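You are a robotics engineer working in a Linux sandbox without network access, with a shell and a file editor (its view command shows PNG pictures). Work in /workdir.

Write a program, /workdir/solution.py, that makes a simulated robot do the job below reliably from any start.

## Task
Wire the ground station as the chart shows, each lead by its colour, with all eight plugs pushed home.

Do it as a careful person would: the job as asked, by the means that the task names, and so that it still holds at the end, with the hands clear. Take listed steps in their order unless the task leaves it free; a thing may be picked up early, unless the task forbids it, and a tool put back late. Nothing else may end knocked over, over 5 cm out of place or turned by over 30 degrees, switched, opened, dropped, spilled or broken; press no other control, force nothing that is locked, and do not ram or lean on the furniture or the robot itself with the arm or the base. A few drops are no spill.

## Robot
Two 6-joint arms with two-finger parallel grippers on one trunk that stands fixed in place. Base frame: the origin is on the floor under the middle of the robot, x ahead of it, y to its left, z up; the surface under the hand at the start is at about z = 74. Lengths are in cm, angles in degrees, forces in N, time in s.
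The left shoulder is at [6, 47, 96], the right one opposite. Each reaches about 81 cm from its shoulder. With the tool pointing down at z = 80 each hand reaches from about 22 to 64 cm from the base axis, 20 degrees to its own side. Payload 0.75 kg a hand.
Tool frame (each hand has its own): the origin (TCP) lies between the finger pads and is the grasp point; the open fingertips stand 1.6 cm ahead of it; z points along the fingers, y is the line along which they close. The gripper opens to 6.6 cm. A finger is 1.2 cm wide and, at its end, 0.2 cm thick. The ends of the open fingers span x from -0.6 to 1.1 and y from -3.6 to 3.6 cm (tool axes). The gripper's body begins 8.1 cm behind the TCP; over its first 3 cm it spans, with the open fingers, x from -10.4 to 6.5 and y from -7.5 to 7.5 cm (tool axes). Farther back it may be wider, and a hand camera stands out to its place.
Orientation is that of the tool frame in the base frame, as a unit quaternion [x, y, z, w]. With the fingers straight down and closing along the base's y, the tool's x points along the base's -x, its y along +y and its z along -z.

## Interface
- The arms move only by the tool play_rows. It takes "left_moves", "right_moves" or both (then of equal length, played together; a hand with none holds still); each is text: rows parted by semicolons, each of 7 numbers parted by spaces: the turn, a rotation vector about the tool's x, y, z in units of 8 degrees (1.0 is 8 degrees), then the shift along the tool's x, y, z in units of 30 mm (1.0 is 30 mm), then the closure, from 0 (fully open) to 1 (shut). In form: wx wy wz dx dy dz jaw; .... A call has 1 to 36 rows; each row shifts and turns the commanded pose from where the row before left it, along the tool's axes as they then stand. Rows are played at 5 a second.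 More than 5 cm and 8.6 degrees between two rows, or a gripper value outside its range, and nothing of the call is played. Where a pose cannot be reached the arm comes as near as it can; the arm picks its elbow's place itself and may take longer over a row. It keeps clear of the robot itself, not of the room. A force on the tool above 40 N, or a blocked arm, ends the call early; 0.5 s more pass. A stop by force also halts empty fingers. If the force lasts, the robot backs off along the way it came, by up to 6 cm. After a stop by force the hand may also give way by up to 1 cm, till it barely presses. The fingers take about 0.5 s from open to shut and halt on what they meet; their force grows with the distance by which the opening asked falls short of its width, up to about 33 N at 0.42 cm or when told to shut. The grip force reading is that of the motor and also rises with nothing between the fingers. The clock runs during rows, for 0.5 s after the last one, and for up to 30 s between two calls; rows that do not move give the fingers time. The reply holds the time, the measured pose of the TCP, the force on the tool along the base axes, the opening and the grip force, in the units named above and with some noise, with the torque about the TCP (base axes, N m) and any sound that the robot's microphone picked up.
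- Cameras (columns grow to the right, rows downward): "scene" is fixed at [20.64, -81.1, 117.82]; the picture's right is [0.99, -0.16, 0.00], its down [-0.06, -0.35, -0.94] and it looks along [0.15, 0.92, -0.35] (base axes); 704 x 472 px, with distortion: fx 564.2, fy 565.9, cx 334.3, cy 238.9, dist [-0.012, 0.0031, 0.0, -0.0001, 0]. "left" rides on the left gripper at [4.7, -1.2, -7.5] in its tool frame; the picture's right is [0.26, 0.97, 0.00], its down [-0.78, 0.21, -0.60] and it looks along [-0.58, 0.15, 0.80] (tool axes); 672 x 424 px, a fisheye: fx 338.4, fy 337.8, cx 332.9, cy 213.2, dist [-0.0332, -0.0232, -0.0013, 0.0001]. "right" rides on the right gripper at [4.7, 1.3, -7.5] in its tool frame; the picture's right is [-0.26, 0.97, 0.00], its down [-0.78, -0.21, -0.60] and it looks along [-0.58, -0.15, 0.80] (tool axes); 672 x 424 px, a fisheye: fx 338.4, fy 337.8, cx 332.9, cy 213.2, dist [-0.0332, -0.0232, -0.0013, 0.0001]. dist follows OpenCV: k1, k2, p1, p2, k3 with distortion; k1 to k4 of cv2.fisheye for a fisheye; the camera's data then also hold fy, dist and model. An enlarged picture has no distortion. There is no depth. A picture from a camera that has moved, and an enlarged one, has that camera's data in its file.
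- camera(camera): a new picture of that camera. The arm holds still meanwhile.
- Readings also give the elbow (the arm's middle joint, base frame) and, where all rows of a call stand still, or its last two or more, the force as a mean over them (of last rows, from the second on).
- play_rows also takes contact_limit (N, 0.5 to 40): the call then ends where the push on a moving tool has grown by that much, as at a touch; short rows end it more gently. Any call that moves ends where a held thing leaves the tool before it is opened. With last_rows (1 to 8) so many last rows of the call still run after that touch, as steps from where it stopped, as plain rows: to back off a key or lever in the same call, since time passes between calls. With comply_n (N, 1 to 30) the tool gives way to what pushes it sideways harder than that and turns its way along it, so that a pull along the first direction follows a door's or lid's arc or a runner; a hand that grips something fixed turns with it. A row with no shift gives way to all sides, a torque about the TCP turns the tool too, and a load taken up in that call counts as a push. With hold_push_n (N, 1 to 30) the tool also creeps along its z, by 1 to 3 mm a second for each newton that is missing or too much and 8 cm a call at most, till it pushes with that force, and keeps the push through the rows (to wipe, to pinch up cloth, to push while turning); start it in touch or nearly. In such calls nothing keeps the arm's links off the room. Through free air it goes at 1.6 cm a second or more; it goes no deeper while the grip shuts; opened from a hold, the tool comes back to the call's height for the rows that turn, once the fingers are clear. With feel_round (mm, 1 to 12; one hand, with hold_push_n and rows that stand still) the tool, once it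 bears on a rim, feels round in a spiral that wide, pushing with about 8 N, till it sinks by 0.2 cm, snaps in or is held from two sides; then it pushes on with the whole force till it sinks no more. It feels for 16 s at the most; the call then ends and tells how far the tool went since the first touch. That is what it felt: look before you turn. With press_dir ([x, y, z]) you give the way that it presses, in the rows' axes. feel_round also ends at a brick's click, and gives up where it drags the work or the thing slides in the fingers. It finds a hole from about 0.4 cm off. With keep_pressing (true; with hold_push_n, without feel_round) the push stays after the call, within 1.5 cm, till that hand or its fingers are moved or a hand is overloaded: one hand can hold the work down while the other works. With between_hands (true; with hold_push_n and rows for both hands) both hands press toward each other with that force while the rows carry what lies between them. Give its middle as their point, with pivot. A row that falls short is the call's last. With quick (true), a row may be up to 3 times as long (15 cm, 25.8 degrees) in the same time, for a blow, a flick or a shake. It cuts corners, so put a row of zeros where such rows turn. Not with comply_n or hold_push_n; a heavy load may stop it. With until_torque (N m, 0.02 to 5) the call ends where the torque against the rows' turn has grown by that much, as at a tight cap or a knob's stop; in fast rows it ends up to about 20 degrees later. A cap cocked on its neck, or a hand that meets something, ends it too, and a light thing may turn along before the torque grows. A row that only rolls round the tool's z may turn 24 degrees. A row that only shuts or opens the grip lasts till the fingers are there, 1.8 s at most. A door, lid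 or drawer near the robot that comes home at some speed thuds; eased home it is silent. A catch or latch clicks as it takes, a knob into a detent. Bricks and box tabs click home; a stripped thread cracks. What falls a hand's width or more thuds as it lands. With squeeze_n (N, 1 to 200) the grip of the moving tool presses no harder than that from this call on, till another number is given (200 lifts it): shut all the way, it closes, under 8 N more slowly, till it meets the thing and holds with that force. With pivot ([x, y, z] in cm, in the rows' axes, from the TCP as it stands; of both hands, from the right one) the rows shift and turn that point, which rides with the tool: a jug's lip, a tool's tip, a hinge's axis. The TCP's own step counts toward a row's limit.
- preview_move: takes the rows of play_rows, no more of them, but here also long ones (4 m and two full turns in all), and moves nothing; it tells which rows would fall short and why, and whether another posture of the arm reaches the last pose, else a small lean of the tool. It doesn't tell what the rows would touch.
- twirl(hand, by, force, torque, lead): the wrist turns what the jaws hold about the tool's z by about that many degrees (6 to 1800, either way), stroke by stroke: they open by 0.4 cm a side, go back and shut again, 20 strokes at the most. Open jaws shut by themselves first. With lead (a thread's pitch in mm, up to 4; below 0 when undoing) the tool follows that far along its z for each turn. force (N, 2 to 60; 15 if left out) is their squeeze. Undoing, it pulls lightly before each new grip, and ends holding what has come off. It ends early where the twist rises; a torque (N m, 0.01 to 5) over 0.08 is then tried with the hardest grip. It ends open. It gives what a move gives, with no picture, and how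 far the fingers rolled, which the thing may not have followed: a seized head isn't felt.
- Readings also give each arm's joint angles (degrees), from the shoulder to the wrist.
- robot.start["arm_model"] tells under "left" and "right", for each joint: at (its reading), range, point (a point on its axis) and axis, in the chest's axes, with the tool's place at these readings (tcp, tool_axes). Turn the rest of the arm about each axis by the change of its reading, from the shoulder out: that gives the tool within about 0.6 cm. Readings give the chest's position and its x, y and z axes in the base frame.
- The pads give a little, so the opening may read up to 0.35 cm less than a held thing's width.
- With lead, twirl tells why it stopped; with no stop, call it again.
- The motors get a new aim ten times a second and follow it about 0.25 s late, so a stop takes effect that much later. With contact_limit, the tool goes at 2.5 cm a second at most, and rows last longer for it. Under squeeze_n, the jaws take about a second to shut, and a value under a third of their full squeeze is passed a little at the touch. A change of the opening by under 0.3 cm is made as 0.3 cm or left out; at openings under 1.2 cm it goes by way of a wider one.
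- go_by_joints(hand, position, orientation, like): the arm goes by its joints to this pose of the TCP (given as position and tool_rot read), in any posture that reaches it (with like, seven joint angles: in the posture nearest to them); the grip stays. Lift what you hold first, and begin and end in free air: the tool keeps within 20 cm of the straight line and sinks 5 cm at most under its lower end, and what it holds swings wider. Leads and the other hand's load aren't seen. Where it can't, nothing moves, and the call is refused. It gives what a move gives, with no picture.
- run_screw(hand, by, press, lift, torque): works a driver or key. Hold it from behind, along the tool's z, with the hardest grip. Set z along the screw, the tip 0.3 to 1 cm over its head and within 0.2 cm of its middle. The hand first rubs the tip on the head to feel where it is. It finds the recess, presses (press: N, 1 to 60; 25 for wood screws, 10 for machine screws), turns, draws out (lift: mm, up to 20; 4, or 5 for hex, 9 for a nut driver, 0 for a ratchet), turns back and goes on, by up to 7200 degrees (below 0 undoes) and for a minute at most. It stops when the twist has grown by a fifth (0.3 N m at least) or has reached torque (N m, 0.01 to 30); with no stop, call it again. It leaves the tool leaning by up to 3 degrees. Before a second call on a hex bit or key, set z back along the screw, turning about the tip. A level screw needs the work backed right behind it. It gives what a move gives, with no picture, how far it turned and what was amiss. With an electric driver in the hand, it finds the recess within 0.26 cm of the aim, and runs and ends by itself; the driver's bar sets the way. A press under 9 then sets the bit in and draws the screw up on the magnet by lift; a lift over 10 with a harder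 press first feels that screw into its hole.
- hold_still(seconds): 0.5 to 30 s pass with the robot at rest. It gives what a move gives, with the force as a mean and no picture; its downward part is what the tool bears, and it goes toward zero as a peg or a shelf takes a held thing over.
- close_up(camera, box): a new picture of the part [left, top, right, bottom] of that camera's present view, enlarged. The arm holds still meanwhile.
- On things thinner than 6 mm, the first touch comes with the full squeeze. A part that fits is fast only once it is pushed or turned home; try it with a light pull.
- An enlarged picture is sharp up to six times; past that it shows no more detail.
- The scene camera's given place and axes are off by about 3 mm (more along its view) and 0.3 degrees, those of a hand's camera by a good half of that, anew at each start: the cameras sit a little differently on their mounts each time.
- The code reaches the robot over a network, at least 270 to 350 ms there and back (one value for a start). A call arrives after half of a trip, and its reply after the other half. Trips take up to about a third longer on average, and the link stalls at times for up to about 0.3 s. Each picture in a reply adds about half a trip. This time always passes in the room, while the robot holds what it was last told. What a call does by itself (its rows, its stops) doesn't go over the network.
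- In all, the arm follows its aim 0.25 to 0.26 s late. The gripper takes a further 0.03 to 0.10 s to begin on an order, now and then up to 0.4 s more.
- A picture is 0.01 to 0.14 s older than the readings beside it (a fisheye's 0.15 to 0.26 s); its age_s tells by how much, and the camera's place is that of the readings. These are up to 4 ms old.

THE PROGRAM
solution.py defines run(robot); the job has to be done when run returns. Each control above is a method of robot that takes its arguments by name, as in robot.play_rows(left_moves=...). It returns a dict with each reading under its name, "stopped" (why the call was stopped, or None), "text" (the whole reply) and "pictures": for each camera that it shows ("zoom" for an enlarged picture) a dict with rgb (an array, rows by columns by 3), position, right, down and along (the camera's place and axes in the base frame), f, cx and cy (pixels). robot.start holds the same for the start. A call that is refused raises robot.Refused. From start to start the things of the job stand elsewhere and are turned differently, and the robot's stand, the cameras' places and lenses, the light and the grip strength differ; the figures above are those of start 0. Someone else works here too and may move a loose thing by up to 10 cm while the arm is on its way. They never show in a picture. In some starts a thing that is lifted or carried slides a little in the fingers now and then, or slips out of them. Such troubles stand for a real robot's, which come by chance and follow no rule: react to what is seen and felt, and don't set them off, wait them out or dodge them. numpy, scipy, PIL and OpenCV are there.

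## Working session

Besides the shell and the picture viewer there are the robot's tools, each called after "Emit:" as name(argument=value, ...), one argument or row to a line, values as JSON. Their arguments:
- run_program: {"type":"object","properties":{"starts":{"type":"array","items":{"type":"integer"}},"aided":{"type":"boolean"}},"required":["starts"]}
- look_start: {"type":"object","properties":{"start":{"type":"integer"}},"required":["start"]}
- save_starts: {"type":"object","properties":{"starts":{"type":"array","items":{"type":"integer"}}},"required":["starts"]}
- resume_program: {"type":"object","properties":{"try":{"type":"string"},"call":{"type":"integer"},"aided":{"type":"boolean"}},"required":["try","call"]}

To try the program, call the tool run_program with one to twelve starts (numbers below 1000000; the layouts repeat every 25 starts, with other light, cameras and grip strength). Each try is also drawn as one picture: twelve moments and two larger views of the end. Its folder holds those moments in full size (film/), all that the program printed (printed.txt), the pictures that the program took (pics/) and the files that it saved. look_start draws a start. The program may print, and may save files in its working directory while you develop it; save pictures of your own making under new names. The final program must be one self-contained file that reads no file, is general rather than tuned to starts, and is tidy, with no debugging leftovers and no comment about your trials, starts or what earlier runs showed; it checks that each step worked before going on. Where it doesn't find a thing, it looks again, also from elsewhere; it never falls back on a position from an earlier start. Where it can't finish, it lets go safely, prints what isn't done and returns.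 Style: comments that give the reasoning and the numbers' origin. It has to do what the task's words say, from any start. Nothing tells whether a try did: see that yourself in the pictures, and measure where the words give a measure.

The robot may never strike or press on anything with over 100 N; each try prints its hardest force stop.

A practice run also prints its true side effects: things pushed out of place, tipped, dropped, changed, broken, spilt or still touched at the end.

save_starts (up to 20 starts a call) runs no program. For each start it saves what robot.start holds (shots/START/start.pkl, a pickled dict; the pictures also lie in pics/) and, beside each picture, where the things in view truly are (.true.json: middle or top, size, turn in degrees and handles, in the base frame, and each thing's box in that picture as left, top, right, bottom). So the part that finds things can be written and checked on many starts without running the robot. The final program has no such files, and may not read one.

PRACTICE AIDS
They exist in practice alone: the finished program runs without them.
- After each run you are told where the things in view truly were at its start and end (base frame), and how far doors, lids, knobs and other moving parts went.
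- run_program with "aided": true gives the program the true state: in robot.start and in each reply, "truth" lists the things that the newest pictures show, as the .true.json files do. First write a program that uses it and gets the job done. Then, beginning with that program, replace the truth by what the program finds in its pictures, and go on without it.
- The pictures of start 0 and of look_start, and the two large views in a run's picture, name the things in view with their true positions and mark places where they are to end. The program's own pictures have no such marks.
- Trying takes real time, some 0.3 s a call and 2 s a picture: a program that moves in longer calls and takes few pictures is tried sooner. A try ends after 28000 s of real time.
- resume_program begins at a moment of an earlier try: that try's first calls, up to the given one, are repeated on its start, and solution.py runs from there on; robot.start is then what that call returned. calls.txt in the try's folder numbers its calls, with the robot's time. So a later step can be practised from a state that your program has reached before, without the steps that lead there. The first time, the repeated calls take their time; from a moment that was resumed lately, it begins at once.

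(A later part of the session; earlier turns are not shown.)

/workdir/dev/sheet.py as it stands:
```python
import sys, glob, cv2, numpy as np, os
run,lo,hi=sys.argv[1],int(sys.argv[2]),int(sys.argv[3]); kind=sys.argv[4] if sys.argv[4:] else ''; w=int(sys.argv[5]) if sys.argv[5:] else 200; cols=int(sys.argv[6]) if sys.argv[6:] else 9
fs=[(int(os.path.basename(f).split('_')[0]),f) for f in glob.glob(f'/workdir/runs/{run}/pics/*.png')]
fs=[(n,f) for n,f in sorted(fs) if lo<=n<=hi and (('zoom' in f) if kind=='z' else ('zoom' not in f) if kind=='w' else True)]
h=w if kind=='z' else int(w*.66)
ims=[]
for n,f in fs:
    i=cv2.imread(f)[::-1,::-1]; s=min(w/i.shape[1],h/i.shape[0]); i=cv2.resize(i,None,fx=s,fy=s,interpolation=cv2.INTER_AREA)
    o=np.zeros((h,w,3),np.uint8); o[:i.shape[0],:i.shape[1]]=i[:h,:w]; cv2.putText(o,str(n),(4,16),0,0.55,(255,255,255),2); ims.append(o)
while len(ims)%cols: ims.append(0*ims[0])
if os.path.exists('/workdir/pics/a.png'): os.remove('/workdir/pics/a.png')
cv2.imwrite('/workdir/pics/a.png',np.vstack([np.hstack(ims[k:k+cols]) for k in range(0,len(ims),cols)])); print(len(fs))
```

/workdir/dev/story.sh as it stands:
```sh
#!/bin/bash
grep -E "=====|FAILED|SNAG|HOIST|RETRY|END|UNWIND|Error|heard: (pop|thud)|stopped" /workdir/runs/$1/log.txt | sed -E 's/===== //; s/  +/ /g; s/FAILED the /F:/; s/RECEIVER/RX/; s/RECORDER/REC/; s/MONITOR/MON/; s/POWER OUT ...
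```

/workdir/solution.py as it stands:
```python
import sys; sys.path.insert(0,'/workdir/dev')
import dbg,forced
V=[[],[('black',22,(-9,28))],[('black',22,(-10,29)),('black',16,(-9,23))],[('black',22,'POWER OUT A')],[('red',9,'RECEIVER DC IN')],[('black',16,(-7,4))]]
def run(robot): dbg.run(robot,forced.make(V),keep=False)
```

Emit:
run_program(
  starts=[16,41,116,216,1016,1041],
)

```text
start 16: the program ran to its end; ended at 626 s after 333 calls; force stops 1, the hardest at 40 N; side effects: none; picture: runs/039_start16/film.png
truly, at the start (base frame, cm): power lead middle [28.8, 4.0, 74.4]; power plug middle [40.5, 4.0, 74.7], turned -108.0 degrees; power plug middle [38.9, -3.0, 74.7], turned -109.0 degrees; power lead middle [35.7, 8.2, 74.3]; power plug middle [43.5, 17.4, 74.7], turned -57.0 degrees; power plug middle [47.3, 11.3, 74.7], turned -58.0 degrees; video lead middle [27.5, -15.3, 74.3]; video plug middle [38.1, -9.2, 74.7], turned -77.0 degrees; video plug middle [39.7, -16.3, 74.7], turned -78.0 degrees; video lead middle [27.3, -25.8, 74.3]; video plug middle [38.9, -22.0, 74.7], turned -89.0 degrees; video plug middle [39.0, -29.2, 74.7], turned -89.0 degrees; propeller carton middle [42.0, 36.0, 74.9], turned -6.0 degrees
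truly, at the end (base frame, cm): power lead middle [38.7, 4.8, 76.4]; power plug middle [49.2, 11.6, 78.4], turned -90.0 degrees; power plug middle [49.2, 4.2, 78.5], turned -90.0 degrees; power lead middle [40.4, 4.5, 77.4]; power plug middle [49.2, -8.5, 78.4], turned -93.0 degrees; power plug middle [49.3, 16.4, 78.4], turned -90.0 degrees; video lead middle [41.2, -11.3, 77.0]; video plug middle [49.5, -22.2, 78.4], turned -90.0 degrees; video plug middle [49.5, -0.6, 78.4], turned -90.0 degrees; video lead middle [38.2, -20.6, 76.1]; video plug middle [49.5, -14.6, 78.4], turned -90.0 degrees; video plug middle [49.5, -27.0, 78.4], turned -90.0 degrees; propeller carton middle [42.0, 36.0, 74.9], turned -6.0 degrees; brown pizza-style box right front ear middle [32.6, 46.4, 74.1], turned to -0.0 degrees (shut 90.0, open 0.0); brown pizza-style box right side middle [41.8, 46.4, 74.1], turned to 0.0 degrees (shut 90.0, open 0.0); brown pizza-style box wall top middle [30.0, 57.5, 74.1], turned to -0.0 degrees (shut 90.0, open 0.0)
truly, parts that move: brown pizza-style box right front ear turns from 90 (shut) to 0 (open) degrees: -0 at the start, -0 to -0 on the way, -0 at the end; brown pizza-style box right side turns from 90 (shut) to 0 (open) degrees: 0 at the start, 0 to 0 on the way, 0 at the end; brown pizza-style box wall top turns from 90 (shut) to 0 (open) degrees: -0 at the start, -0 to -0 on the way, -0 at the end; brown pizza-style box right back ear turns from 90 (shut) to 0 (open) degrees: 0 at the start, 0 to 0 on the way, 0 at the end; brown pizza-style box right lid wing turns from 90 (shut) to 0 (open) degrees: 0 at the start, 0 to 0 on the way, 0 at the end; brown pizza-style box front wall turns from 90 (shut) to 0 (open) degrees: -0 at the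 start, -0 to -0 on the way, -0 at the end

start 41: the program ran to its end; ended at 611 s after 317 calls; force stops 0; side effects: none; picture: runs/039_start41/film.png
truly, at the start (base frame, cm): power lead middle [28.8, 4.0, 74.4]; power plug middle [40.5, 4.0, 74.7], turned -108.0 degrees; power plug middle [38.9, -3.0, 74.7], turned -109.0 degrees; power lead middle [35.7, 8.2, 74.3]; power plug middle [43.5, 17.4, 74.7], turned -57.0 degrees; power plug middle [47.3, 11.3, 74.7], turned -58.0 degrees; video lead middle [27.5, -15.3, 74.3]; video plug middle [38.1, -9.2, 74.7], turned -77.0 degrees; video plug middle [39.7, -16.3, 74.7], turned -78.0 degrees; video lead middle [27.3, -25.8, 74.3]; video plug middle [38.9, -22.0, 74.7], turned -89.0 degrees; video plug middle [39.0, -29.2, 74.7], turned -89.0 degrees; propeller carton middle [42.0, 36.0, 74.9], turned -6.0 degrees
truly, at the end (base frame, cm): power lead middle [39.0, 5.1, 77.0]; power plug middle [49.3, 11.6, 78.4], turned -90.0 degrees; power plug middle [49.3, 4.2, 78.4], turned -90.0 degrees; power lead middle [39.7, 4.0, 76.8]; power plug middle [49.3, 16.4, 78.4], turned -89.0 degrees; power plug middle [49.3, -8.6, 78.5], turned -90.0 degrees; video lead middle [40.0, -12.1, 77.7]; video plug middle [49.5, -22.2, 78.4], turned 17.0 degrees; video plug middle [49.5, -0.6, 78.4], turned -90.0 degrees; video lead middle [38.2, -20.5, 76.2]; video plug middle [49.5, -14.6, 78.4], turned -90.0 degrees; video plug middle [49.5, -27.0, 78.4], turned -90.0 degrees; propeller carton middle [42.0, 36.0, 74.9], turned -6.0 degrees; brown pizza-style box right side middle [41.8, 46.4, 74.1], turned to 0.0 degrees (shut 90.0, open 0.0); brown pizza-style box wall top middle [30.0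, 57.5, 74.1], turned to -0.0 degrees (shut 90.0, open 0.0); brown pizza-style box front wall middle [32.8, 57.5, 74.1], turned to -0.0 degrees (shut 90.0, open 0.0)
truly, parts that move: brown pizza-style box right front ear turns from 90 (shut) to 0 (open) degrees: -0 at the start, -0 to -0 on the way, -0 at the end; brown pizza-style box right side turns from 90 (shut) to 0 (open) degrees: 0 at the start, 0 to 0 on the way, 0 at the end; brown pizza-style box wall top turns from 90 (shut) to 0 (open) degrees: -0 at the start, -0 to -0 on the way, -0 at the end; brown pizza-style box right back ear turns from 90 (shut) to 0 (open) degrees: 0 at the start, 0 to 0 on the way, 0 at the end; brown pizza-style box right lid wing turns from 90 (shut) to 0 (open) degrees: 0 at the start, 0 to 0 on the way, 0 at the end; brown pizza-style box front wall turns from 90 (shut) to 0 (open) degrees: -0 at the start, -0 to -0 on the way, -0 at the end

start 116: the program ran to its end; ended at 623 s after 319 calls; force stops 0; side effects: none; picture: runs/039_start116/film.png
truly, at the start (base frame, cm): power lead middle [28.8, 4.0, 74.4]; power plug middle [40.5, 4.0, 74.7], turned -108.0 degrees; power plug middle [38.9, -3.0, 74.7], turned -109.0 degrees; power lead middle [35.7, 8.2, 74.3]; power plug middle [43.5, 17.4, 74.7], turned -57.0 degrees; power plug middle [47.3, 11.3, 74.7], turned -58.0 degrees; video lead middle [27.5, -15.3, 74.3]; video plug middle [38.1, -9.2, 74.7], turned -77.0 degrees; video plug middle [39.7, -16.3, 74.7], turned -78.0 degrees; video lead middle [27.3, -25.8, 74.3]; video plug middle [38.9, -22.0, 74.7], turned -89.0 degrees; video plug middle [39.0, -29.2, 74.7], turned -89.0 degrees; propeller carton middle [42.0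, 36.0, 74.9], turned -6.0 degrees
truly, at the end (base frame, cm): power lead middle [38.1, 7.9, 76.2]; power plug middle [49.3, 11.6, 78.4], turned -90.0 degrees; power plug middle [49.3, 4.2, 78.4], turned -90.0 degrees; power lead middle [41.0, 4.0, 77.4]; power plug middle [49.3, -8.6, 78.4], turned -90.0 degrees; power plug middle [49.2, 16.4, 78.5], turned -90.0 degrees; video lead middle [41.1, -11.3, 77.1]; video plug middle [49.5, -22.2, 78.4], turned -90.0 degrees; video plug middle [49.5, -0.6, 78.4], turned -89.0 degrees; video lead middle [38.2, -20.6, 76.2]; video plug middle [49.5, -14.6, 78.4], turned -90.0 degrees; video plug middle [49.5, -27.0, 78.4], turned -90.0 degrees; propeller carton middle [42.0, 36.0, 74.9], turned -6.0 degrees; brown pizza-style box right front ear middle [32.6, 46.4, 74.1], turned to -0.0 degrees (shut 90.0, open 0.0); brown pizza-style box right side middle [41.8, 46.4, 74.1], turned to 0.0 degrees (shut 90.0, open 0.0); brown pizza-style box wall top middle [30.0, 57.5, 74.1], turned to -0.0 degrees (shut 90.0, open 0.0)
truly, parts that move: brown pizza-style box right front ear turns from 90 (shut) to 0 (open) degrees: -0 at the start, -0 to -0 on the way, -0 at the end; brown pizza-style box right side turns from 90 (shut) to 0 (open) degrees: 0 at the start, 0 to 0 on the way, 0 at the end; brown pizza-style box wall top turns from 90 (shut) to 0 (open) degrees: -0 at the start, -0 to -0 on the way, -0 at the end; brown pizza-style box right back ear turns from 90 (shut) to 0 (open) degrees: 0 at the start, 0 to 0 on the way, 0 at the end; brown pizza-style box right lid wing turns from 90 (shut) to 0 (open) degrees: 0 at the start, 0 to 0 on the way, 0 at the end; brown pizza-style box inner wall turns from 90 (shut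) to 0 (open) degrees: -0 at the start, -0 to -0 on the way, -0 at the end

start 216: the program ran to its end; ended at 960 s after 460 calls; force stops 0; side effects: none; picture: runs/039_start216/film.png
truly, at the start (base frame, cm): power lead middle [28.8, 4.0, 74.4]; power plug middle [40.5, 4.0, 74.7], turned -108.0 degrees; power plug middle [38.9, -3.0, 74.7], turned -109.0 degrees; power lead middle [35.7, 8.2, 74.3]; power plug middle [43.5, 17.4, 74.7], turned -57.0 degrees; power plug middle [47.3, 11.3, 74.7], turned -58.0 degrees; video lead middle [27.5, -15.3, 74.3]; video plug middle [38.1, -9.2, 74.7], turned -77.0 degrees; video plug middle [39.7, -16.3, 74.7], turned -78.0 degrees; video lead middle [27.3, -25.8, 74.3]; video plug middle [38.9, -22.0, 74.7], turned -89.0 degrees; video plug middle [39.0, -29.2, 74.7], turned -89.0 degrees; propeller carton middle [42.0, 36.0, 74.9], turned -6.0 degrees; brown pizza-style box right front ear middle [32.6, 46.4, 74.1], turned to -0.0 degrees (shut 90.0, open 0.0); brown pizza-style box right side middle [41.8, 46.4, 74.1], turned to 0.0 degrees (shut 90.0, open 0.0)
truly, at the end (base frame, cm): power lead middle [38.1, 7.5, 76.3]; power plug middle [49.3, 11.6, 78.4], turned -90.0 degrees; power plug middle [49.3, 4.2, 78.4], turned -90.0 degrees; power lead middle [39.8, 4.2, 76.3]; power plug middle [49.2, 16.4, 78.5], turned -90.0 degrees; power plug middle [49.2, -8.5, 78.4], turned -93.0 degrees; video lead middle [41.4, -11.3, 76.6]; video plug middle [49.5, -22.2, 78.4], turned -91.0 degrees; video plug middle [49.5, -0.6, 78.4], turned -89.0 degrees; video lead middle [38.2, -20.6, 76.1]; video plug middle [49.5, -14.6, 78.4], turned -90.0 degrees; video plug middle [49.5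, -27.0, 78.4], turned -90.0 degrees; propeller carton middle [42.0, 36.0, 74.9], turned -6.0 degrees; brown pizza-style box right front ear middle [32.6, 46.4, 74.1], turned to -0.0 degrees (shut 90.0, open 0.0); brown pizza-style box right side middle [41.8, 46.4, 74.1], turned to 0.0 degrees (shut 90.0, open 0.0); brown pizza-style box wall top middle [30.0, 57.5, 74.1], turned to -0.0 degrees (shut 90.0, open 0.0)
truly, parts that move: brown pizza-style box right front ear turns from 90 (shut) to 0 (open) degrees: -0 at the start, -0 to -0 on the way, -0 at the end; brown pizza-style box right side turns from 90 (shut) to 0 (open) degrees: 0 at the start, 0 to 0 on the way, 0 at the end; brown pizza-style box wall top turns from 90 (shut) to 0 (open) degrees: -0 at the start, -0 to -0 on the way, -0 at the end; brown pizza-style box inner wall turns from 90 (shut) to 0 (open) degrees: -0 at the start, -0 to -0 on the way, -0 at the end; brown pizza-style box right back ear turns from 90 (shut) to 0 (open) degrees: 0 at the start, 0 to 0 on the way, 0 at the end; brown pizza-style box right lid wing turns from 90 (shut) to 0 (open) degrees: 0 at the start, 0 to 0 on the way, 0 at the end; brown pizza-style box front wall turns from 90 (shut) to 0 (open) degrees: -0 at the start, -0 to -0 on the way, -0 at the end

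start 1016: the program ran to its end; ended at 663 s after 324 calls; force stops 0; side effects: none; picture: runs/039_start1016/film.png
truly, at the start (base frame, cm): power lead middle [28.8, 4.0, 74.4]; power plug middle [40.5, 4.0, 74.7], turned -108.0 degrees; power plug middle [38.9, -3.0, 74.7], turned -109.0 degrees; power lead middle [35.7, 8.2, 74.3]; power plug middle [43.5, 17.4, 74.7], turned -57.0 degrees; power plug middle [47.3, 11.3, 74.7], turned -58.0 degrees; video lead middle [27.5, -15.3, 74.3]; video plug middle [38.1, -9.2, 74.7], turned -77.0 degrees; video plug middle [39.7, -16.3, 74.7], turned -78.0 degrees; video lead middle [27.3, -25.8, 74.3]; video plug middle [38.9, -22.0, 74.7], turned -89.0 degrees; video plug middle [39.0, -29.2, 74.7], turned -89.0 degrees; propeller carton middle [42.0, 36.0, 74.9], turned -6.0 degrees; brown pizza-style box right front ear middle [32.6, 46.4, 74.1], turned to -0.0 degrees (shut 90.0, open 0.0)
truly, at the end (base frame, cm): power lead middle [40.1, 9.2, 77.4]; power plug middle [49.3, 11.6, 78.4], turned -90.0 degrees; power plug middle [49.3, 4.2, 78.4], turned -90.0 degrees; power lead middle [40.0, 4.6, 78.9]; power plug middle [49.3, 16.4, 78.4], turned -90.0 degrees; power plug middle [49.3, -8.6, 78.4], turned -90.0 degrees; video lead middle [41.3, -11.4, 76.7]; video plug middle [49.5, -22.2, 78.4], turned -90.0 degrees; video plug middle [49.5, -0.6, 78.4], turned -89.0 degrees; video lead middle [38.2, -20.6, 76.1]; video plug middle [49.5, -14.6, 78.4], turned -90.0 degrees; video plug middle [49.5, -27.0, 78.4], turned -90.0 degrees; propeller carton middle [42.0, 36.0, 74.9], turned -6.0 degrees; brown pizza-style box right front ear middle [32.6, 46.4, 74.1], turned to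 -0.0 degrees (shut 90.0, open 0.0); brown pizza-style box right side middle [41.8, 46.4, 74.1], turned to 0.0 degrees (shut 90.0, open 0.0); brown pizza-style box right lid wing middle [59.7, 47.5, 74.1], turned to 0.0 degrees (shut 90.0, open 0.0)
truly, parts that move: brown pizza-style box right front ear turns from 90 (shut) to 0 (open) degrees: -0 at the start, -0 to -0 on the way, -0 at the end; brown pizza-style box right side turns from 90 (shut) to 0 (open) degrees: 0 at the start, 0 to 0 on the way, 0 at the end; brown pizza-style box wall top turns from 90 (shut) to 0 (open) degrees: -0 at the start, -0 to -0 on the way, -0 at the end; brown pizza-style box right back ear turns from 90 (shut) to 0 (open) degrees: 0 at the start, 0 to 0 on the way, 0 at the end; brown pizza-style box front wall turns from 90 (shut) to 0 (open) degrees: -0 at the start, -0 to -0 on the way, -0 at the end; brown pizza-style box inner wall turns from 90 (shut) to 0 (open) degrees: -0 at the start, -0 to -0 on the way, -0 at the end; brown pizza-style box right lid wing turns from 90 (shut) to 0 (open) degrees: 0 at the start, 0 to 0 on the way, 0 at the end

start 1041: the program ran to its end; ended at 896 s after 443 calls; force stops 0; side effects: none; picture: runs/039_start1041/film.png
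truly, at the start (base frame, cm): power lead middle [28.8, 4.0, 74.4]; power plug middle [40.5, 4.0, 74.7], turned -108.0 degrees; power plug middle [38.9, -3.0, 74.7], turned -109.0 degrees; power lead middle [35.7, 8.2, 74.3]; power plug middle [43.5, 17.4, 74.7], turned -57.0 degrees; power plug middle [47.3, 11.3, 74.7], turned -58.0 degrees; video lead middle [27.5, -15.3, 74.3]; video plug middle [38.1, -9.2, 74.7], turned -77.0 degrees; video plug middle [39.7, -16.3, 74.7], turned -78.0 degrees; video lead middle [27.3, -25.8, 74.3]; video plug middle [38.9, -22.0, 74.7], turned -89.0 degrees; video plug middle [39.0, -29.2, 74.7], turned -89.0 degrees; propeller carton middle [42.0, 36.0, 74.9], turned -6.0 degrees; brown pizza-style box right front ear middle [32.6, 46.4, 74.1], turned to -0.0 degrees (shut 90.0, open 0.0); brown pizza-style box right side middle [41.8, 46.4, 74.1], turned to 0.0 degrees (shut 90.0, open 0.0)
truly, at the end (base frame, cm): power lead middle [38.4, 8.6, 78.1]; power plug middle [49.3, 4.2, 78.4], turned 22.0 degrees; power plug middle [49.3, 11.6, 78.5], turned -3.0 degrees; power lead middle [39.9, 3.7, 76.5]; power plug middle [49.2, 16.4, 78.5], turned -90.0 degrees; power plug middle [49.3, -8.6, 78.4], turned -91.0 degrees; video lead middle [41.4, -11.4, 76.5]; video plug middle [49.5, -22.2, 78.4], turned -91.0 degrees; video plug middle [49.5, -0.6, 78.4], turned -89.0 degrees; video lead middle [38.2, -21.0, 76.1]; video plug middle [49.5, -14.6, 78.4], turned -90.0 degrees; video plug middle [49.5, -27.0, 78.4], turned -90.0 degrees; propeller carton middle [42.0, 36.0, 74.9], turned -6.0 degrees; brown pizza-style box right front ear middle [32.6, 46.4, 74.1], turned to -0.0 degrees (shut 90.0, open 0.0); brown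 pizza-style box right side middle [41.8, 46.4, 74.1], turned to 0.0 degrees (shut 90.0, open 0.0); brown pizza-style box wall top middle [30.0, 57.5, 74.1], turned to -0.0 degrees (shut 90.0, open 0.0)
truly, parts that move: brown pizza-style box right front ear turns from 90 (shut) to 0 (open) degrees: -0 at the start, -0 to -0 on the way, -0 at the end; brown pizza-style box right side turns from 90 (shut) to 0 (open) degrees: 0 at the start, 0 to 0 on the way, 0 at the end; brown pizza-style box wall top turns from 90 (shut) to 0 (open) degrees: -0 at the start, -0 to -0 on the way, -0 at the end; brown pizza-style box right back ear turns from 90 (shut) to 0 (open) degrees: 0 at the start, 0 to 0 on the way, 0 at the end; brown pizza-style box right lid wing turns from 90 (shut) to 0 (open) degrees: 0 at the start, 0 to 0 on the way, 0 at the end; brown pizza-style box inner wall turns from 90 (shut) to 0 (open) degrees: -0 at the start, -0 to -0 on the way, -0 at the end; brown pizza-style box left front ear turns from 90 (shut) to 0 (open) degrees: -0 at the start, -0 to -0 on the way, -0 at the end; brown pizza-style box left side turns from 90 (shut) to 0 (open) degrees: 0 at the start, 0 to 0 on the way, 0 at the end
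```

```bash
cd /workdir; cp dev/final_v13.py solution.py; for s in 16 41 116 216 1016 1041; do echo $s; dev/story.sh 039_start$s | cut -c1-900; done; for s in 1046 1071 1032 1057; do echo $s; dev/story.sh 038_start$s | cut -c1-1100; done
```

```text
16
[0] VARIANT 1;[3] black [-7. 22.6] L25 [-9. 28.];[20] black [-3.1 16.6] L35 P A;[60] red [-10.2 9.2] L25 P B;[92] red [-11.5 2.4] L25 RX DC IN;[123] yellow [-11.3 -10.9] R25 RX AV OUT;[130] STOP force;[130] FAILED STOP force;[133] yellow [-11.2 -11.2] R15 RX AV OUT;[172] white [-11.8 -16.6] R25 MON AV IN;[204] white [-11. -23.5] R25 REC AV OUT;[224] RETRY;[246] yellow [-11.2 -3.3] R15 REC AV IN;[277] black [-8.5 27.9] L35 MON DC IN;[333] END 8;
41
[0] VARIANT 3;[3] black [-7. 22.5] L25 P A;[45] black [-2.8 16.6] L35 [-7. 13.5];[49] SNAG P A 0.04 1.04;[57] F:drag;[59] black [-6.7 13.4] L25 [-17. 4.5];[73] red [-10. 9.4] L25 P B;[105] red [-11.7 2.3] L25 RX DC IN;[135] yellow [-11.3 -10.7] R25 RX AV OUT;[168] white [-11.8 -16.6] R15 MON AV IN;[200] white [-11. -23.5] R25 REC AV OUT;[230] yellow [-11.3 -2.2] R25 REC AV IN;[263] black [-16.8 3.2] R15 MON DC IN;[317] END 8;
116
[0] VARIANT 2;[3] black [-7.1 22.6] L15 [-10. 29.];[20] black [-3. 17.1] L25 [-9. 23.];[34] red [-10.1 9.5] L25 P B;[68] red [-11.5 2.3] L25 RX DC IN;[99] yellow [-11.2 -10.9] R25 RX AV OUT;[134] white [-11.8 -16.7] R15 MON AV IN;[167] white [-11. -23.6] R25 REC AV OUT;[197] yellow [-11.4 -3.4] R15 REC AV IN;[229] black [-8.4 22.9] L25 P A;[263] black [-9.7 29.2] L35 MON DC IN;[319] END 8;
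216
[0] VARIANT 0;[3] red [-11.5 2.2] R25 [-15. 6.];[17] yellow [-11.3 -10.9] R25 RX AV OUT;[51] white [-11.8 -16.6] R15 MON AV IN;[83] white [-11. -23.5] R25 REC AV OUT;[112] yellow [-11.2 -3.2] R15 REC AV IN;[144] RETRY;[171] black [-3.1 16.6] L35 MON DC IN;[219] red [-14.9 3.3] L25 [-11. 9.];[221] F:moved;[235] red [-12.8 4.5] L15 [-9. 10.5];[241] F:fingers missed the plug;[244] black [-7.2 22.3] L25 [-9. 12.];[258] red [-12.6 4.6] L25 P B;[302] red [-14.8 1.4] L25 RX DC IN;[307] SNAG MON DC IN 1.04 0.08;[315] F:drag;[319] red [-12.4 6.1] L35 RX DC IN;[354] red P B L25 [-7. 27.];[365] pop;[374] black [-11.8 20.3] L25 P A;[403] red [-6.7 27.1] L25 P B;[460] END 8;
1016
[0] VARIANT 5;[3] black [-3.3 16.5] L35 [-7. 4.];[20] red [-10.6 6.7] L25 P B;[54] black [-6.8 23.2] L25 [-11. 24.];[61] HOIST [-8. 12. 41.];[70] red [-11.2 2.5] L25 RX DC IN;[101] yellow [-11. -10.5] R25 RX AV OUT;[134] white [-11.8 -16.6] R15 MON AV IN;[168] white [-11. -23.6] R25 REC AV OUT;[201] yellow [-11.4 -3.2] R15 REC AV IN;[233] black [-7.3 20.7] L35 MON DC IN;[267] black [-11. 23.3] L25 P A;[324] END 8;
1041
[0] VARIANT 4;[3] red [-10. 9.2] L25 RX DC IN;[38] red [-11.7 2.1] L25 [-11. 16.5];[52] white [-11.7 -23.6] R15 REC AV OUT;[87] yellow [-11. -11.] R25 RX AV OUT;[120] white [-11.7 -16.4] R25 MON AV IN;[150] yellow [-11.4 -3.8] R15 REC AV IN;[182] red RX DC IN L25 [-9. 7.5];[192] pop;[201] black [-3.2 16.5] L35 MON DC IN;[234] red [-13.9 11.9] L25 P B;[266] red [-8.7 4.7] L25 RX DC IN;[296] black [-7. 22.2] L15 P A;[298] F:fingers have no room;[298] red P B L25 [-11. 27.];[309] pop;[318] black [-6.7 22.2] L25 [-15. 21.];[323] F:hand does not get to the plug;[326] black [-6.9 22. ] L15 [-15. 21.];[331] F:hand does not get to the plug;[334] black [-6.9 21.9] L25 [-15. 21.];[339] F:hand does not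 get to the plug;[342] red [-9. 21.5] L25 [-7. 27.];[354] F:drag;[356] black [-7.1 25.9] L25 P A;[387] red [-9.4 27.2] L25 P B;[443] END 8;
1046
[3] white [ -4.5 -21.1] R15 REC AV OUT;[32] snap | STOP force;[40] yellow [-9.6 -6.5] R25 [-15. 0.];[54] white [ -6.2 -13.3] R-25 [-19. -12.];[56] F:moved;[56] white [ -6.5 -14.1] R15 MON AV IN;[87] yellow [-14.9 -0.6] R25 REC AV IN;[121] black [-11.1 17.9] L25 [-7. 21.];[138] red [-9.6 3.1] L35 RX DC IN;[171] red RX DC IN L35 [-13. 9.];[181] pop;[192] yellow [-13.9 8.3] R25 RX AV OUT;[224] red [-8.1 13.2] L25 P B;[276] red P B L25 [-7. 12.];[287] pop;[289] HOIST [-16. 26. 41.];[298] black [-7.1 20.9] L35 MON DC IN;[332] red [-8. 11.8] L25 RX DC IN;[365] red [-15.5 18.9] L25 P B;[375] F:plug sits badly in the fingers;[383] red [-15.8 18.8] L15 P B;[393] F:plug sits badly in the fingers;[401] red [-7.9 14.8] L35 P B;[431] black [-12.9 24.5] L25 P A;[451] RETRY;[498] END 8;
1071
[3] white [ -4.5 -21.3] R15 REC AV OUT;[37] yellow [-9.6 -6.5] R25 [-15. 0.];[51] white [ -6.3 -13.9] R25 MON AV IN;[87] yellow [-15.2 -0.4] R25 REC AV IN;[121] black [-11.1 17.9] L25 [-17. 4.5];[138] red [-7.9 13.7] L25 P B;[170] red [-9.6 2.8] R25 RX DC IN;[200] yellow [-7.1 0.7] R25 RX AV OUT;[206] F:fingers missed the plug;[209] yellow [-7.1 0.7] L35 RX AV OUT;[212] F:moved;[217] black [-14. 5.1] R15 MON DC IN;[253] red RX DC IN R25 [-15. 10.5];[265] pop;[276] yellow [-14.6 15. ] R35 RX AV OUT;[278] F:moved;[278] yellow [-14.5 14.7] L25 RX AV OUT;[281] F:moved;[281] yellow [-14.5 15.5] L15 RX AV OUT;[285] SNAG P B 0.26 0.58;[294] F:drag;[296] yellow [-16.8 10.3] R15 RX AV OUT;[331] STOP force;[332] RETRY;[357] red [-15.4 7.6] L25 RX DC IN;[360] F:moved;[360] red [-6.7 6.3] L-25 [-21. -3.];[379] red [-18.6 12.9] L15 RX DC IN;[381] F:moved;[381] red [-18.9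 12.9] L25 RX DC IN;[385] SNAG P B 0.32 0.0;[395] F:drag;[399] red [-17.9 8.2] R25 RX DC IN;[404] SNAG P B 0.32 0.17;[413] F:drag;[415] red [-15.9 9. ] R15 RX DC IN;[444] black [-9.5 23.5] L0 [-13. 21.];[447] F:moved;[447] black [
1032
[5] black [-9.1 20.3] L25 P A;[40] black [-12.6 14.1] L25 [-9. 27.];[54] red [-10. 9.3] R35 P B;[87] red [-7.5 3.7] R25 RX DC IN;[118] yellow [ -7.6 -10.7] R25 RX AV OUT;[120] F:moved;[120] yellow [-7.7 -9.5] R25 [-13. -4.5];[127] HOIST [-12. 8. 41.];[136] white [-12.5 -21.8] R15 REC AV OUT;[169] white [-15.6 -15. ] R15 MON AV IN;[199] red RX DC IN R25 [-13. 12.];[209] pop;[218] yellow [-12.8 -4.2] R25 REC AV IN;[252] yellow [-7.4 6.7] R35 RX AV OUT;[282] red [-10.5 11. ] R25 RX DC IN;[284] F:moved;[287] red [-8.2 10.6] R35 RX DC IN;[299] F:socket is not where it should be;[307] red [-11.5 8.5] R15 RX DC IN;[338] black [-8. 27.2] L25 [-13. 27.];[353] black [-11.2 28.3] L25 [-7. 27.];[367] black [-6.8 26.9] L25 [-11. 27.];[381] black [-9.5 27.5] L25 [-15. 27.];[395] black [-14.1 28.3] R35 MON DC IN;[408] F:socket is not where it should be;[414] UNWIND;[417] black [-14.1 28.5] L15 [-9. 27.];[432] black [-8.7 27.3] L25 [-13. 27.];[446] black [-11.5 27.7] L25 [-7. 27.];[460] black [-7. 26.5] L25 [-11. 27.];[474] black [-10. 27.2] L25 [-15. 27.];[488] black [-14.1 27.5] R35 MON DC IN;[515
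1057
[5] black [-8.9 20. ] L25 P A;[41] black [-12.5 14.1] R25 [-15. 4.5];[56] red [-9.8 9.1] R25 P B;[87] red [-7.8 3.8] R25 RX DC IN;[118] yellow [ -7.6 -10.7] R25 [-9. -6.];[120] F:moved;[120] yellow [ -7.3 -10.1] R25 REC AV IN;[163] yellow REC AV IN R25 [-9. -3.];[176] pop;[178] HOIST [-16. 8. 41.];[188] white [-12.6 -21.7] R15 REC AV OUT;[208] RETRY;[232] white [-15.5 -14.7] R15 MON AV IN;[262] yellow [-9. -3.] R25 REC AV IN;[295] red RX DC IN R25 [-7. 12.];[306] pop;[315] black [-14.1 5.7] R25 MON DC IN;[346] yellow [-4.5 8.9] R25 RX AV OUT;[377] red [-5.1 12. ] R25 RX DC IN;[379] F:moved;[379] red P B R25 [-17. 19.5];[390] pop;[392] HOIST [-16. 2. 41.];[411] red [-17.3 19.1] L35 P B;[446] red [-9.8 1.7] R35 RX DC IN;[448] F:moved;[450] red [-10.3 1.5] R15 RX DC IN;[452] F:moved;[452] red [-9.6 0.2] R0 [-19. 3.];[454] F:moved;[456] red [-10.4 1.6] R25 RX DC IN;[458] F:moved;[458] red [-9.3 -0.2] R-25 [-19. 3.];[462] SNAG MON DC IN 0.0 1.27;[462] FAILED a cord stays over the plug;[465] black MON DC IN R25 [-19. 3.];[475] pop;[484] red [-8. 0.7] R0 [-11. 9.];[498] red [-7.4 7.8] R35 R
```

```bash
cd /workdir; dev/story.sh 038_start1032 | cut -c1100-1500; awk -F'[][]' '$2>=336 && $2<=420' runs/038_start1032/log.txt | grep -E "order|relay|=====|loose|mouth|FAILED|UNW" | cut -c1-170 | head -40; sed -n '/def choose/,/^# ---/p' dev/part2.py; python dev/sheet.py 038_start1032 335 420 w 460 4
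```

```text
5] RETRY;[537] UNWIND;[565] END 8;
[338] mouth BAD [] [0. 0. 0. 0. 0. 0.]
[338] order 12.3 black 27 None [0.] [0]
[338] relay 21.3
[338] ===== black [-8.  27.2] left 25 [-13.  27.]
[341] loose black(-8,27,30:1.16)
[353] loose black(-11,28,45:0.86)
[353] order 12.3 black 28 None [0.] [0]
[353] relay 22.5
[353] ===== black [-11.2  28.3] left 25 [-7. 27.]
[355] loose black(-11,28,45:1.17)
[367] loose black(-7,27,9:0.87)
[367] order 14.2 black 27 None [0.1] [0]
[367] relay 29.8
[367] ===== black [-6.8 26.9] left 25 [-11.  27.]
[369] loose black(-7,27,9:1.16)
[381] loose black(-10,27,27:0.91)
[381] order 12.3 black 27 None [0.] [0]
[381] relay 35.3
[381] ===== black [-9.5 27.5] left 25 [-15.  27.]
[383] loose black(-10,27,27:1.17)
[395] loose black(-14,28,54:0.89)
[395] order 10.7 black 28 ('MONITOR DC IN', np.float64(10.4)) [0.] [0]
[395] ===== black [-14.1  28.3] right 35 MONITOR DC IN
[398] loose black(-14,28,54:1.10)
[406] mouth BAD [] [0. 0. 0. 0. 0. 0.]
[408] mouth BAD [] [0. 0. 0. 0. 0. 0.]
[408] FAILED the socket is not where it should be
[414] UNWIND
[417] loose black(-14,29,78:0.86)
[417] order 12.3 black 29 None [0.] [0]
[417] relay 35.6
[417] ===== black [-14.1  28.5] left 15 [-9. 27.]
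[420] loose black(-14,28,75:1.13)
    def choose(self):
        """The first step of the best order, or one that first takes a plug out of harm's way, if that pays."""
        plugs = self.within_reach()
        if not plugs:
            return None
        plugs = [plug for plug in plugs if plug.score > SURE] or [max(plugs, key=lambda plug: plug.score)]
        total, first, direct, before, after = self.best_order(plugs)
        threatened = [k for k in range(len(plugs)) if after[k] > before[k] + 0.25]
        note("order", round(total, 1), plugs[first].colour, round(plugs[first].pose[1, 3]), direct and (direct.socket, round(direct.cost, 1)), np.round(before, 1), np.round(after, 1))
        if direct and direct.cost < RELAY and not threatened:
            return direct
        # Each carry may hook cords into each other, so it has to pay, and a second one of the same lead more so.
        relay = cheapest(self.relay(plugs[k], BURIAL * before[k] + 2 + 4 * self.relays[plugs[k].colour])
                         for k in (first, *threatened))
        note("relay", relay and round(relay.cost, 1))
        return relay if not direct or relay and relay.cost < total + max(0, direct.cost - RELAY) else direct


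# ---------------------------------------------------------------- the job
10
```

View /workdir/pics/a.png

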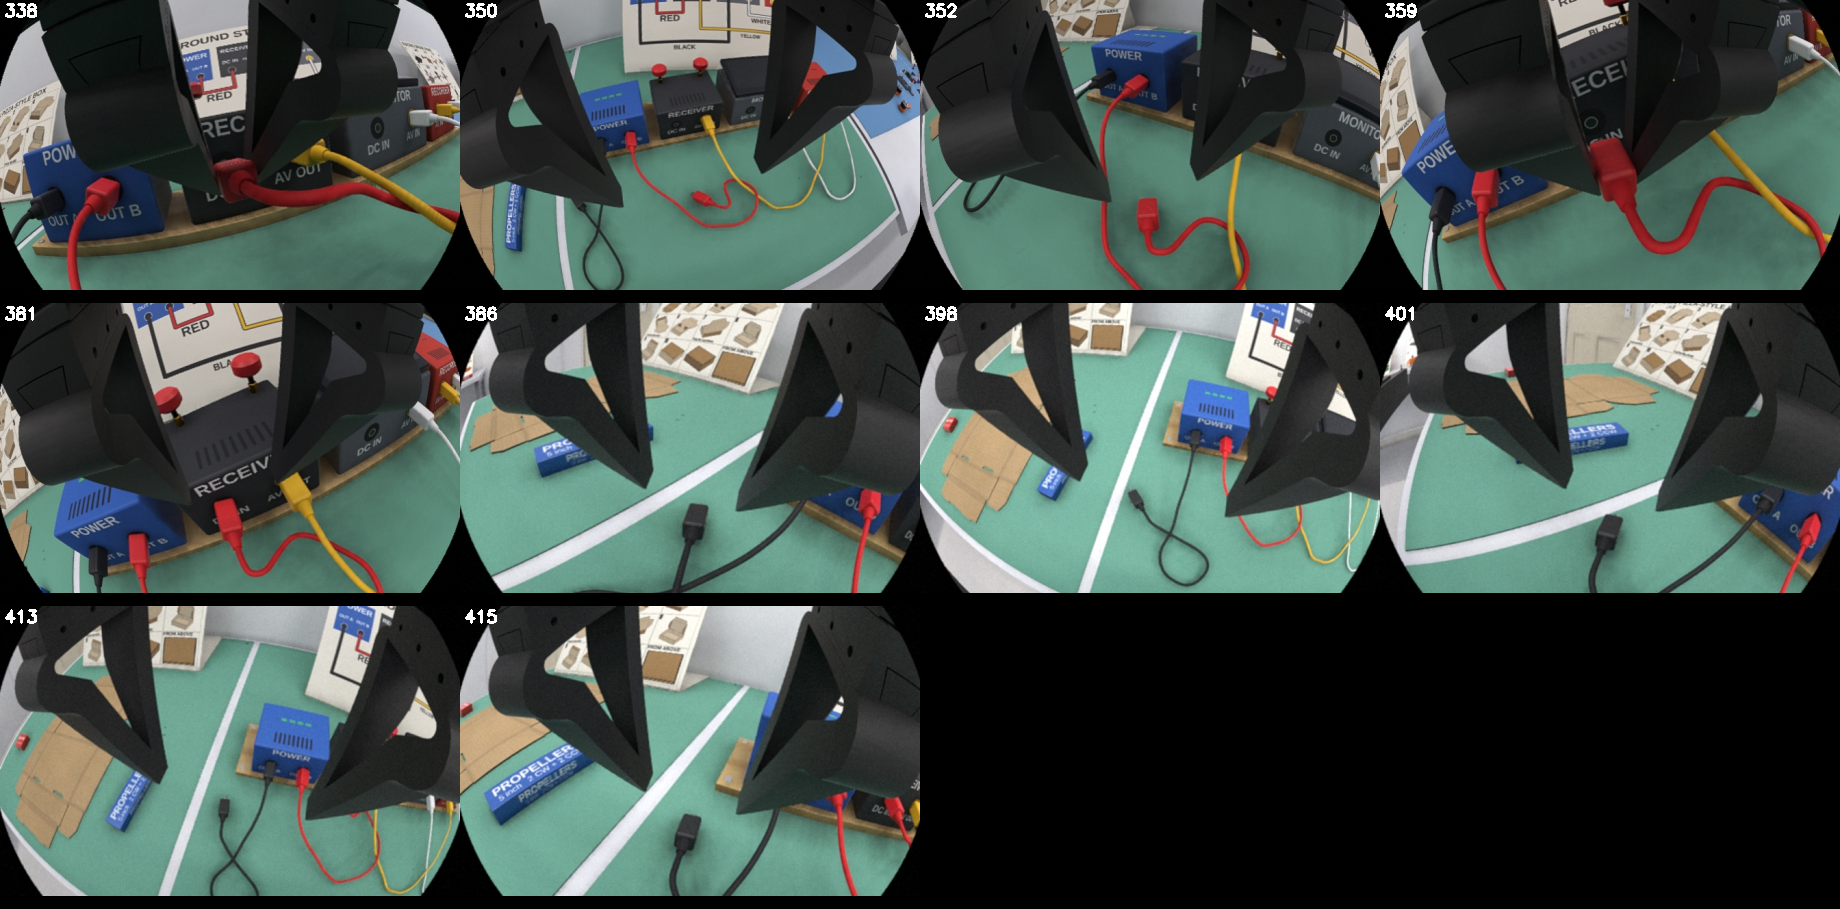

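```bash
cd /workdir; ls; ls dev; wc -l dev/part1.py dev/part2.py solution.py; diff dev/part2.py dev/part2_v13.py
```

```text
dev
pics
runs
shots
solution.py
start0
L.sh
__pycache__
build.py
carve.py
carve2.py
col.py
core.py
dbg.py
fake.py
fallback_v8.py
final.py
final_v11.py
final_v12.py
final_v13.py
fing.pkl
forced.py
gaps.py
kin.py
lastzoom.py
lg.sh
lib0.py
lib1.py
mock.py
ov.py
part1.py
part1_v10.py
part1_v11.py
part1_v12.py
part1_v13.py
part1_v2.py
part1_v3.py
part1_v4.py
part1_v5.py
part1_v6.py
part1_v7.py
part1_v8.py
part1_v9.py
part2.py
part2_v1.py
part2_v10.py
part2_v11.py
part2_v12.py
part2_v13.py
part2_v2.py
part2_v3.py
part2_v4.py
part2_v5.py
part2_v6.py
part2_v7.py
part2_v8.py
part2_v9.py
pick.py
plugposes.pkl
re_cords.py
re_roll.py
re_tau.py
relaystat.py
sfm.py
sfm2.py
sfm3.py
sheet.py
stations.pkl
story.sh
survey.py
t_aim.py
t_ba.py
t_bad.py
t_bad2.py
t_blk.py
t_blk2.py
t_cal.py
t_chk.py
t_cmp.py
t_cord.py
t_cover.py
t_det.py
t_find.py
t_fing.py
t_follow.py
t_gain.py
t_hand.py
t_info.py
t_joint.py
t_joint2.py
t_k.py
t_kal.py
t_lay.py
t_map.py
t_miss.py
t_opt.py
t_or.py
t_over.py
t_plan.py
t_plug.py
t_plug2.py
t_rim.py
t_same.py
t_scene.py
t_show.py
t_snag.py
t_st2.py
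t_st3.py
t_st4.py
t_station.py
t_txt.py
tl.py
tools.py
tp.py
view.py
vis.py
wire.py
wrapper.py
   856 dev/part1.py
   955 dev/part2.py
  1782 solution.py
  3593 total
298,300d297
<             # Pushed more than 10 cm back along itself, a cord buckles into a loop that flips the released plug.
<             ahead, aside, _ = place(inverse(plug.pose), spot[:3, 3])
<             cost += RELAY * ramp(ahead, -9, -12) * ramp(abs(aside), 9, 4)
```

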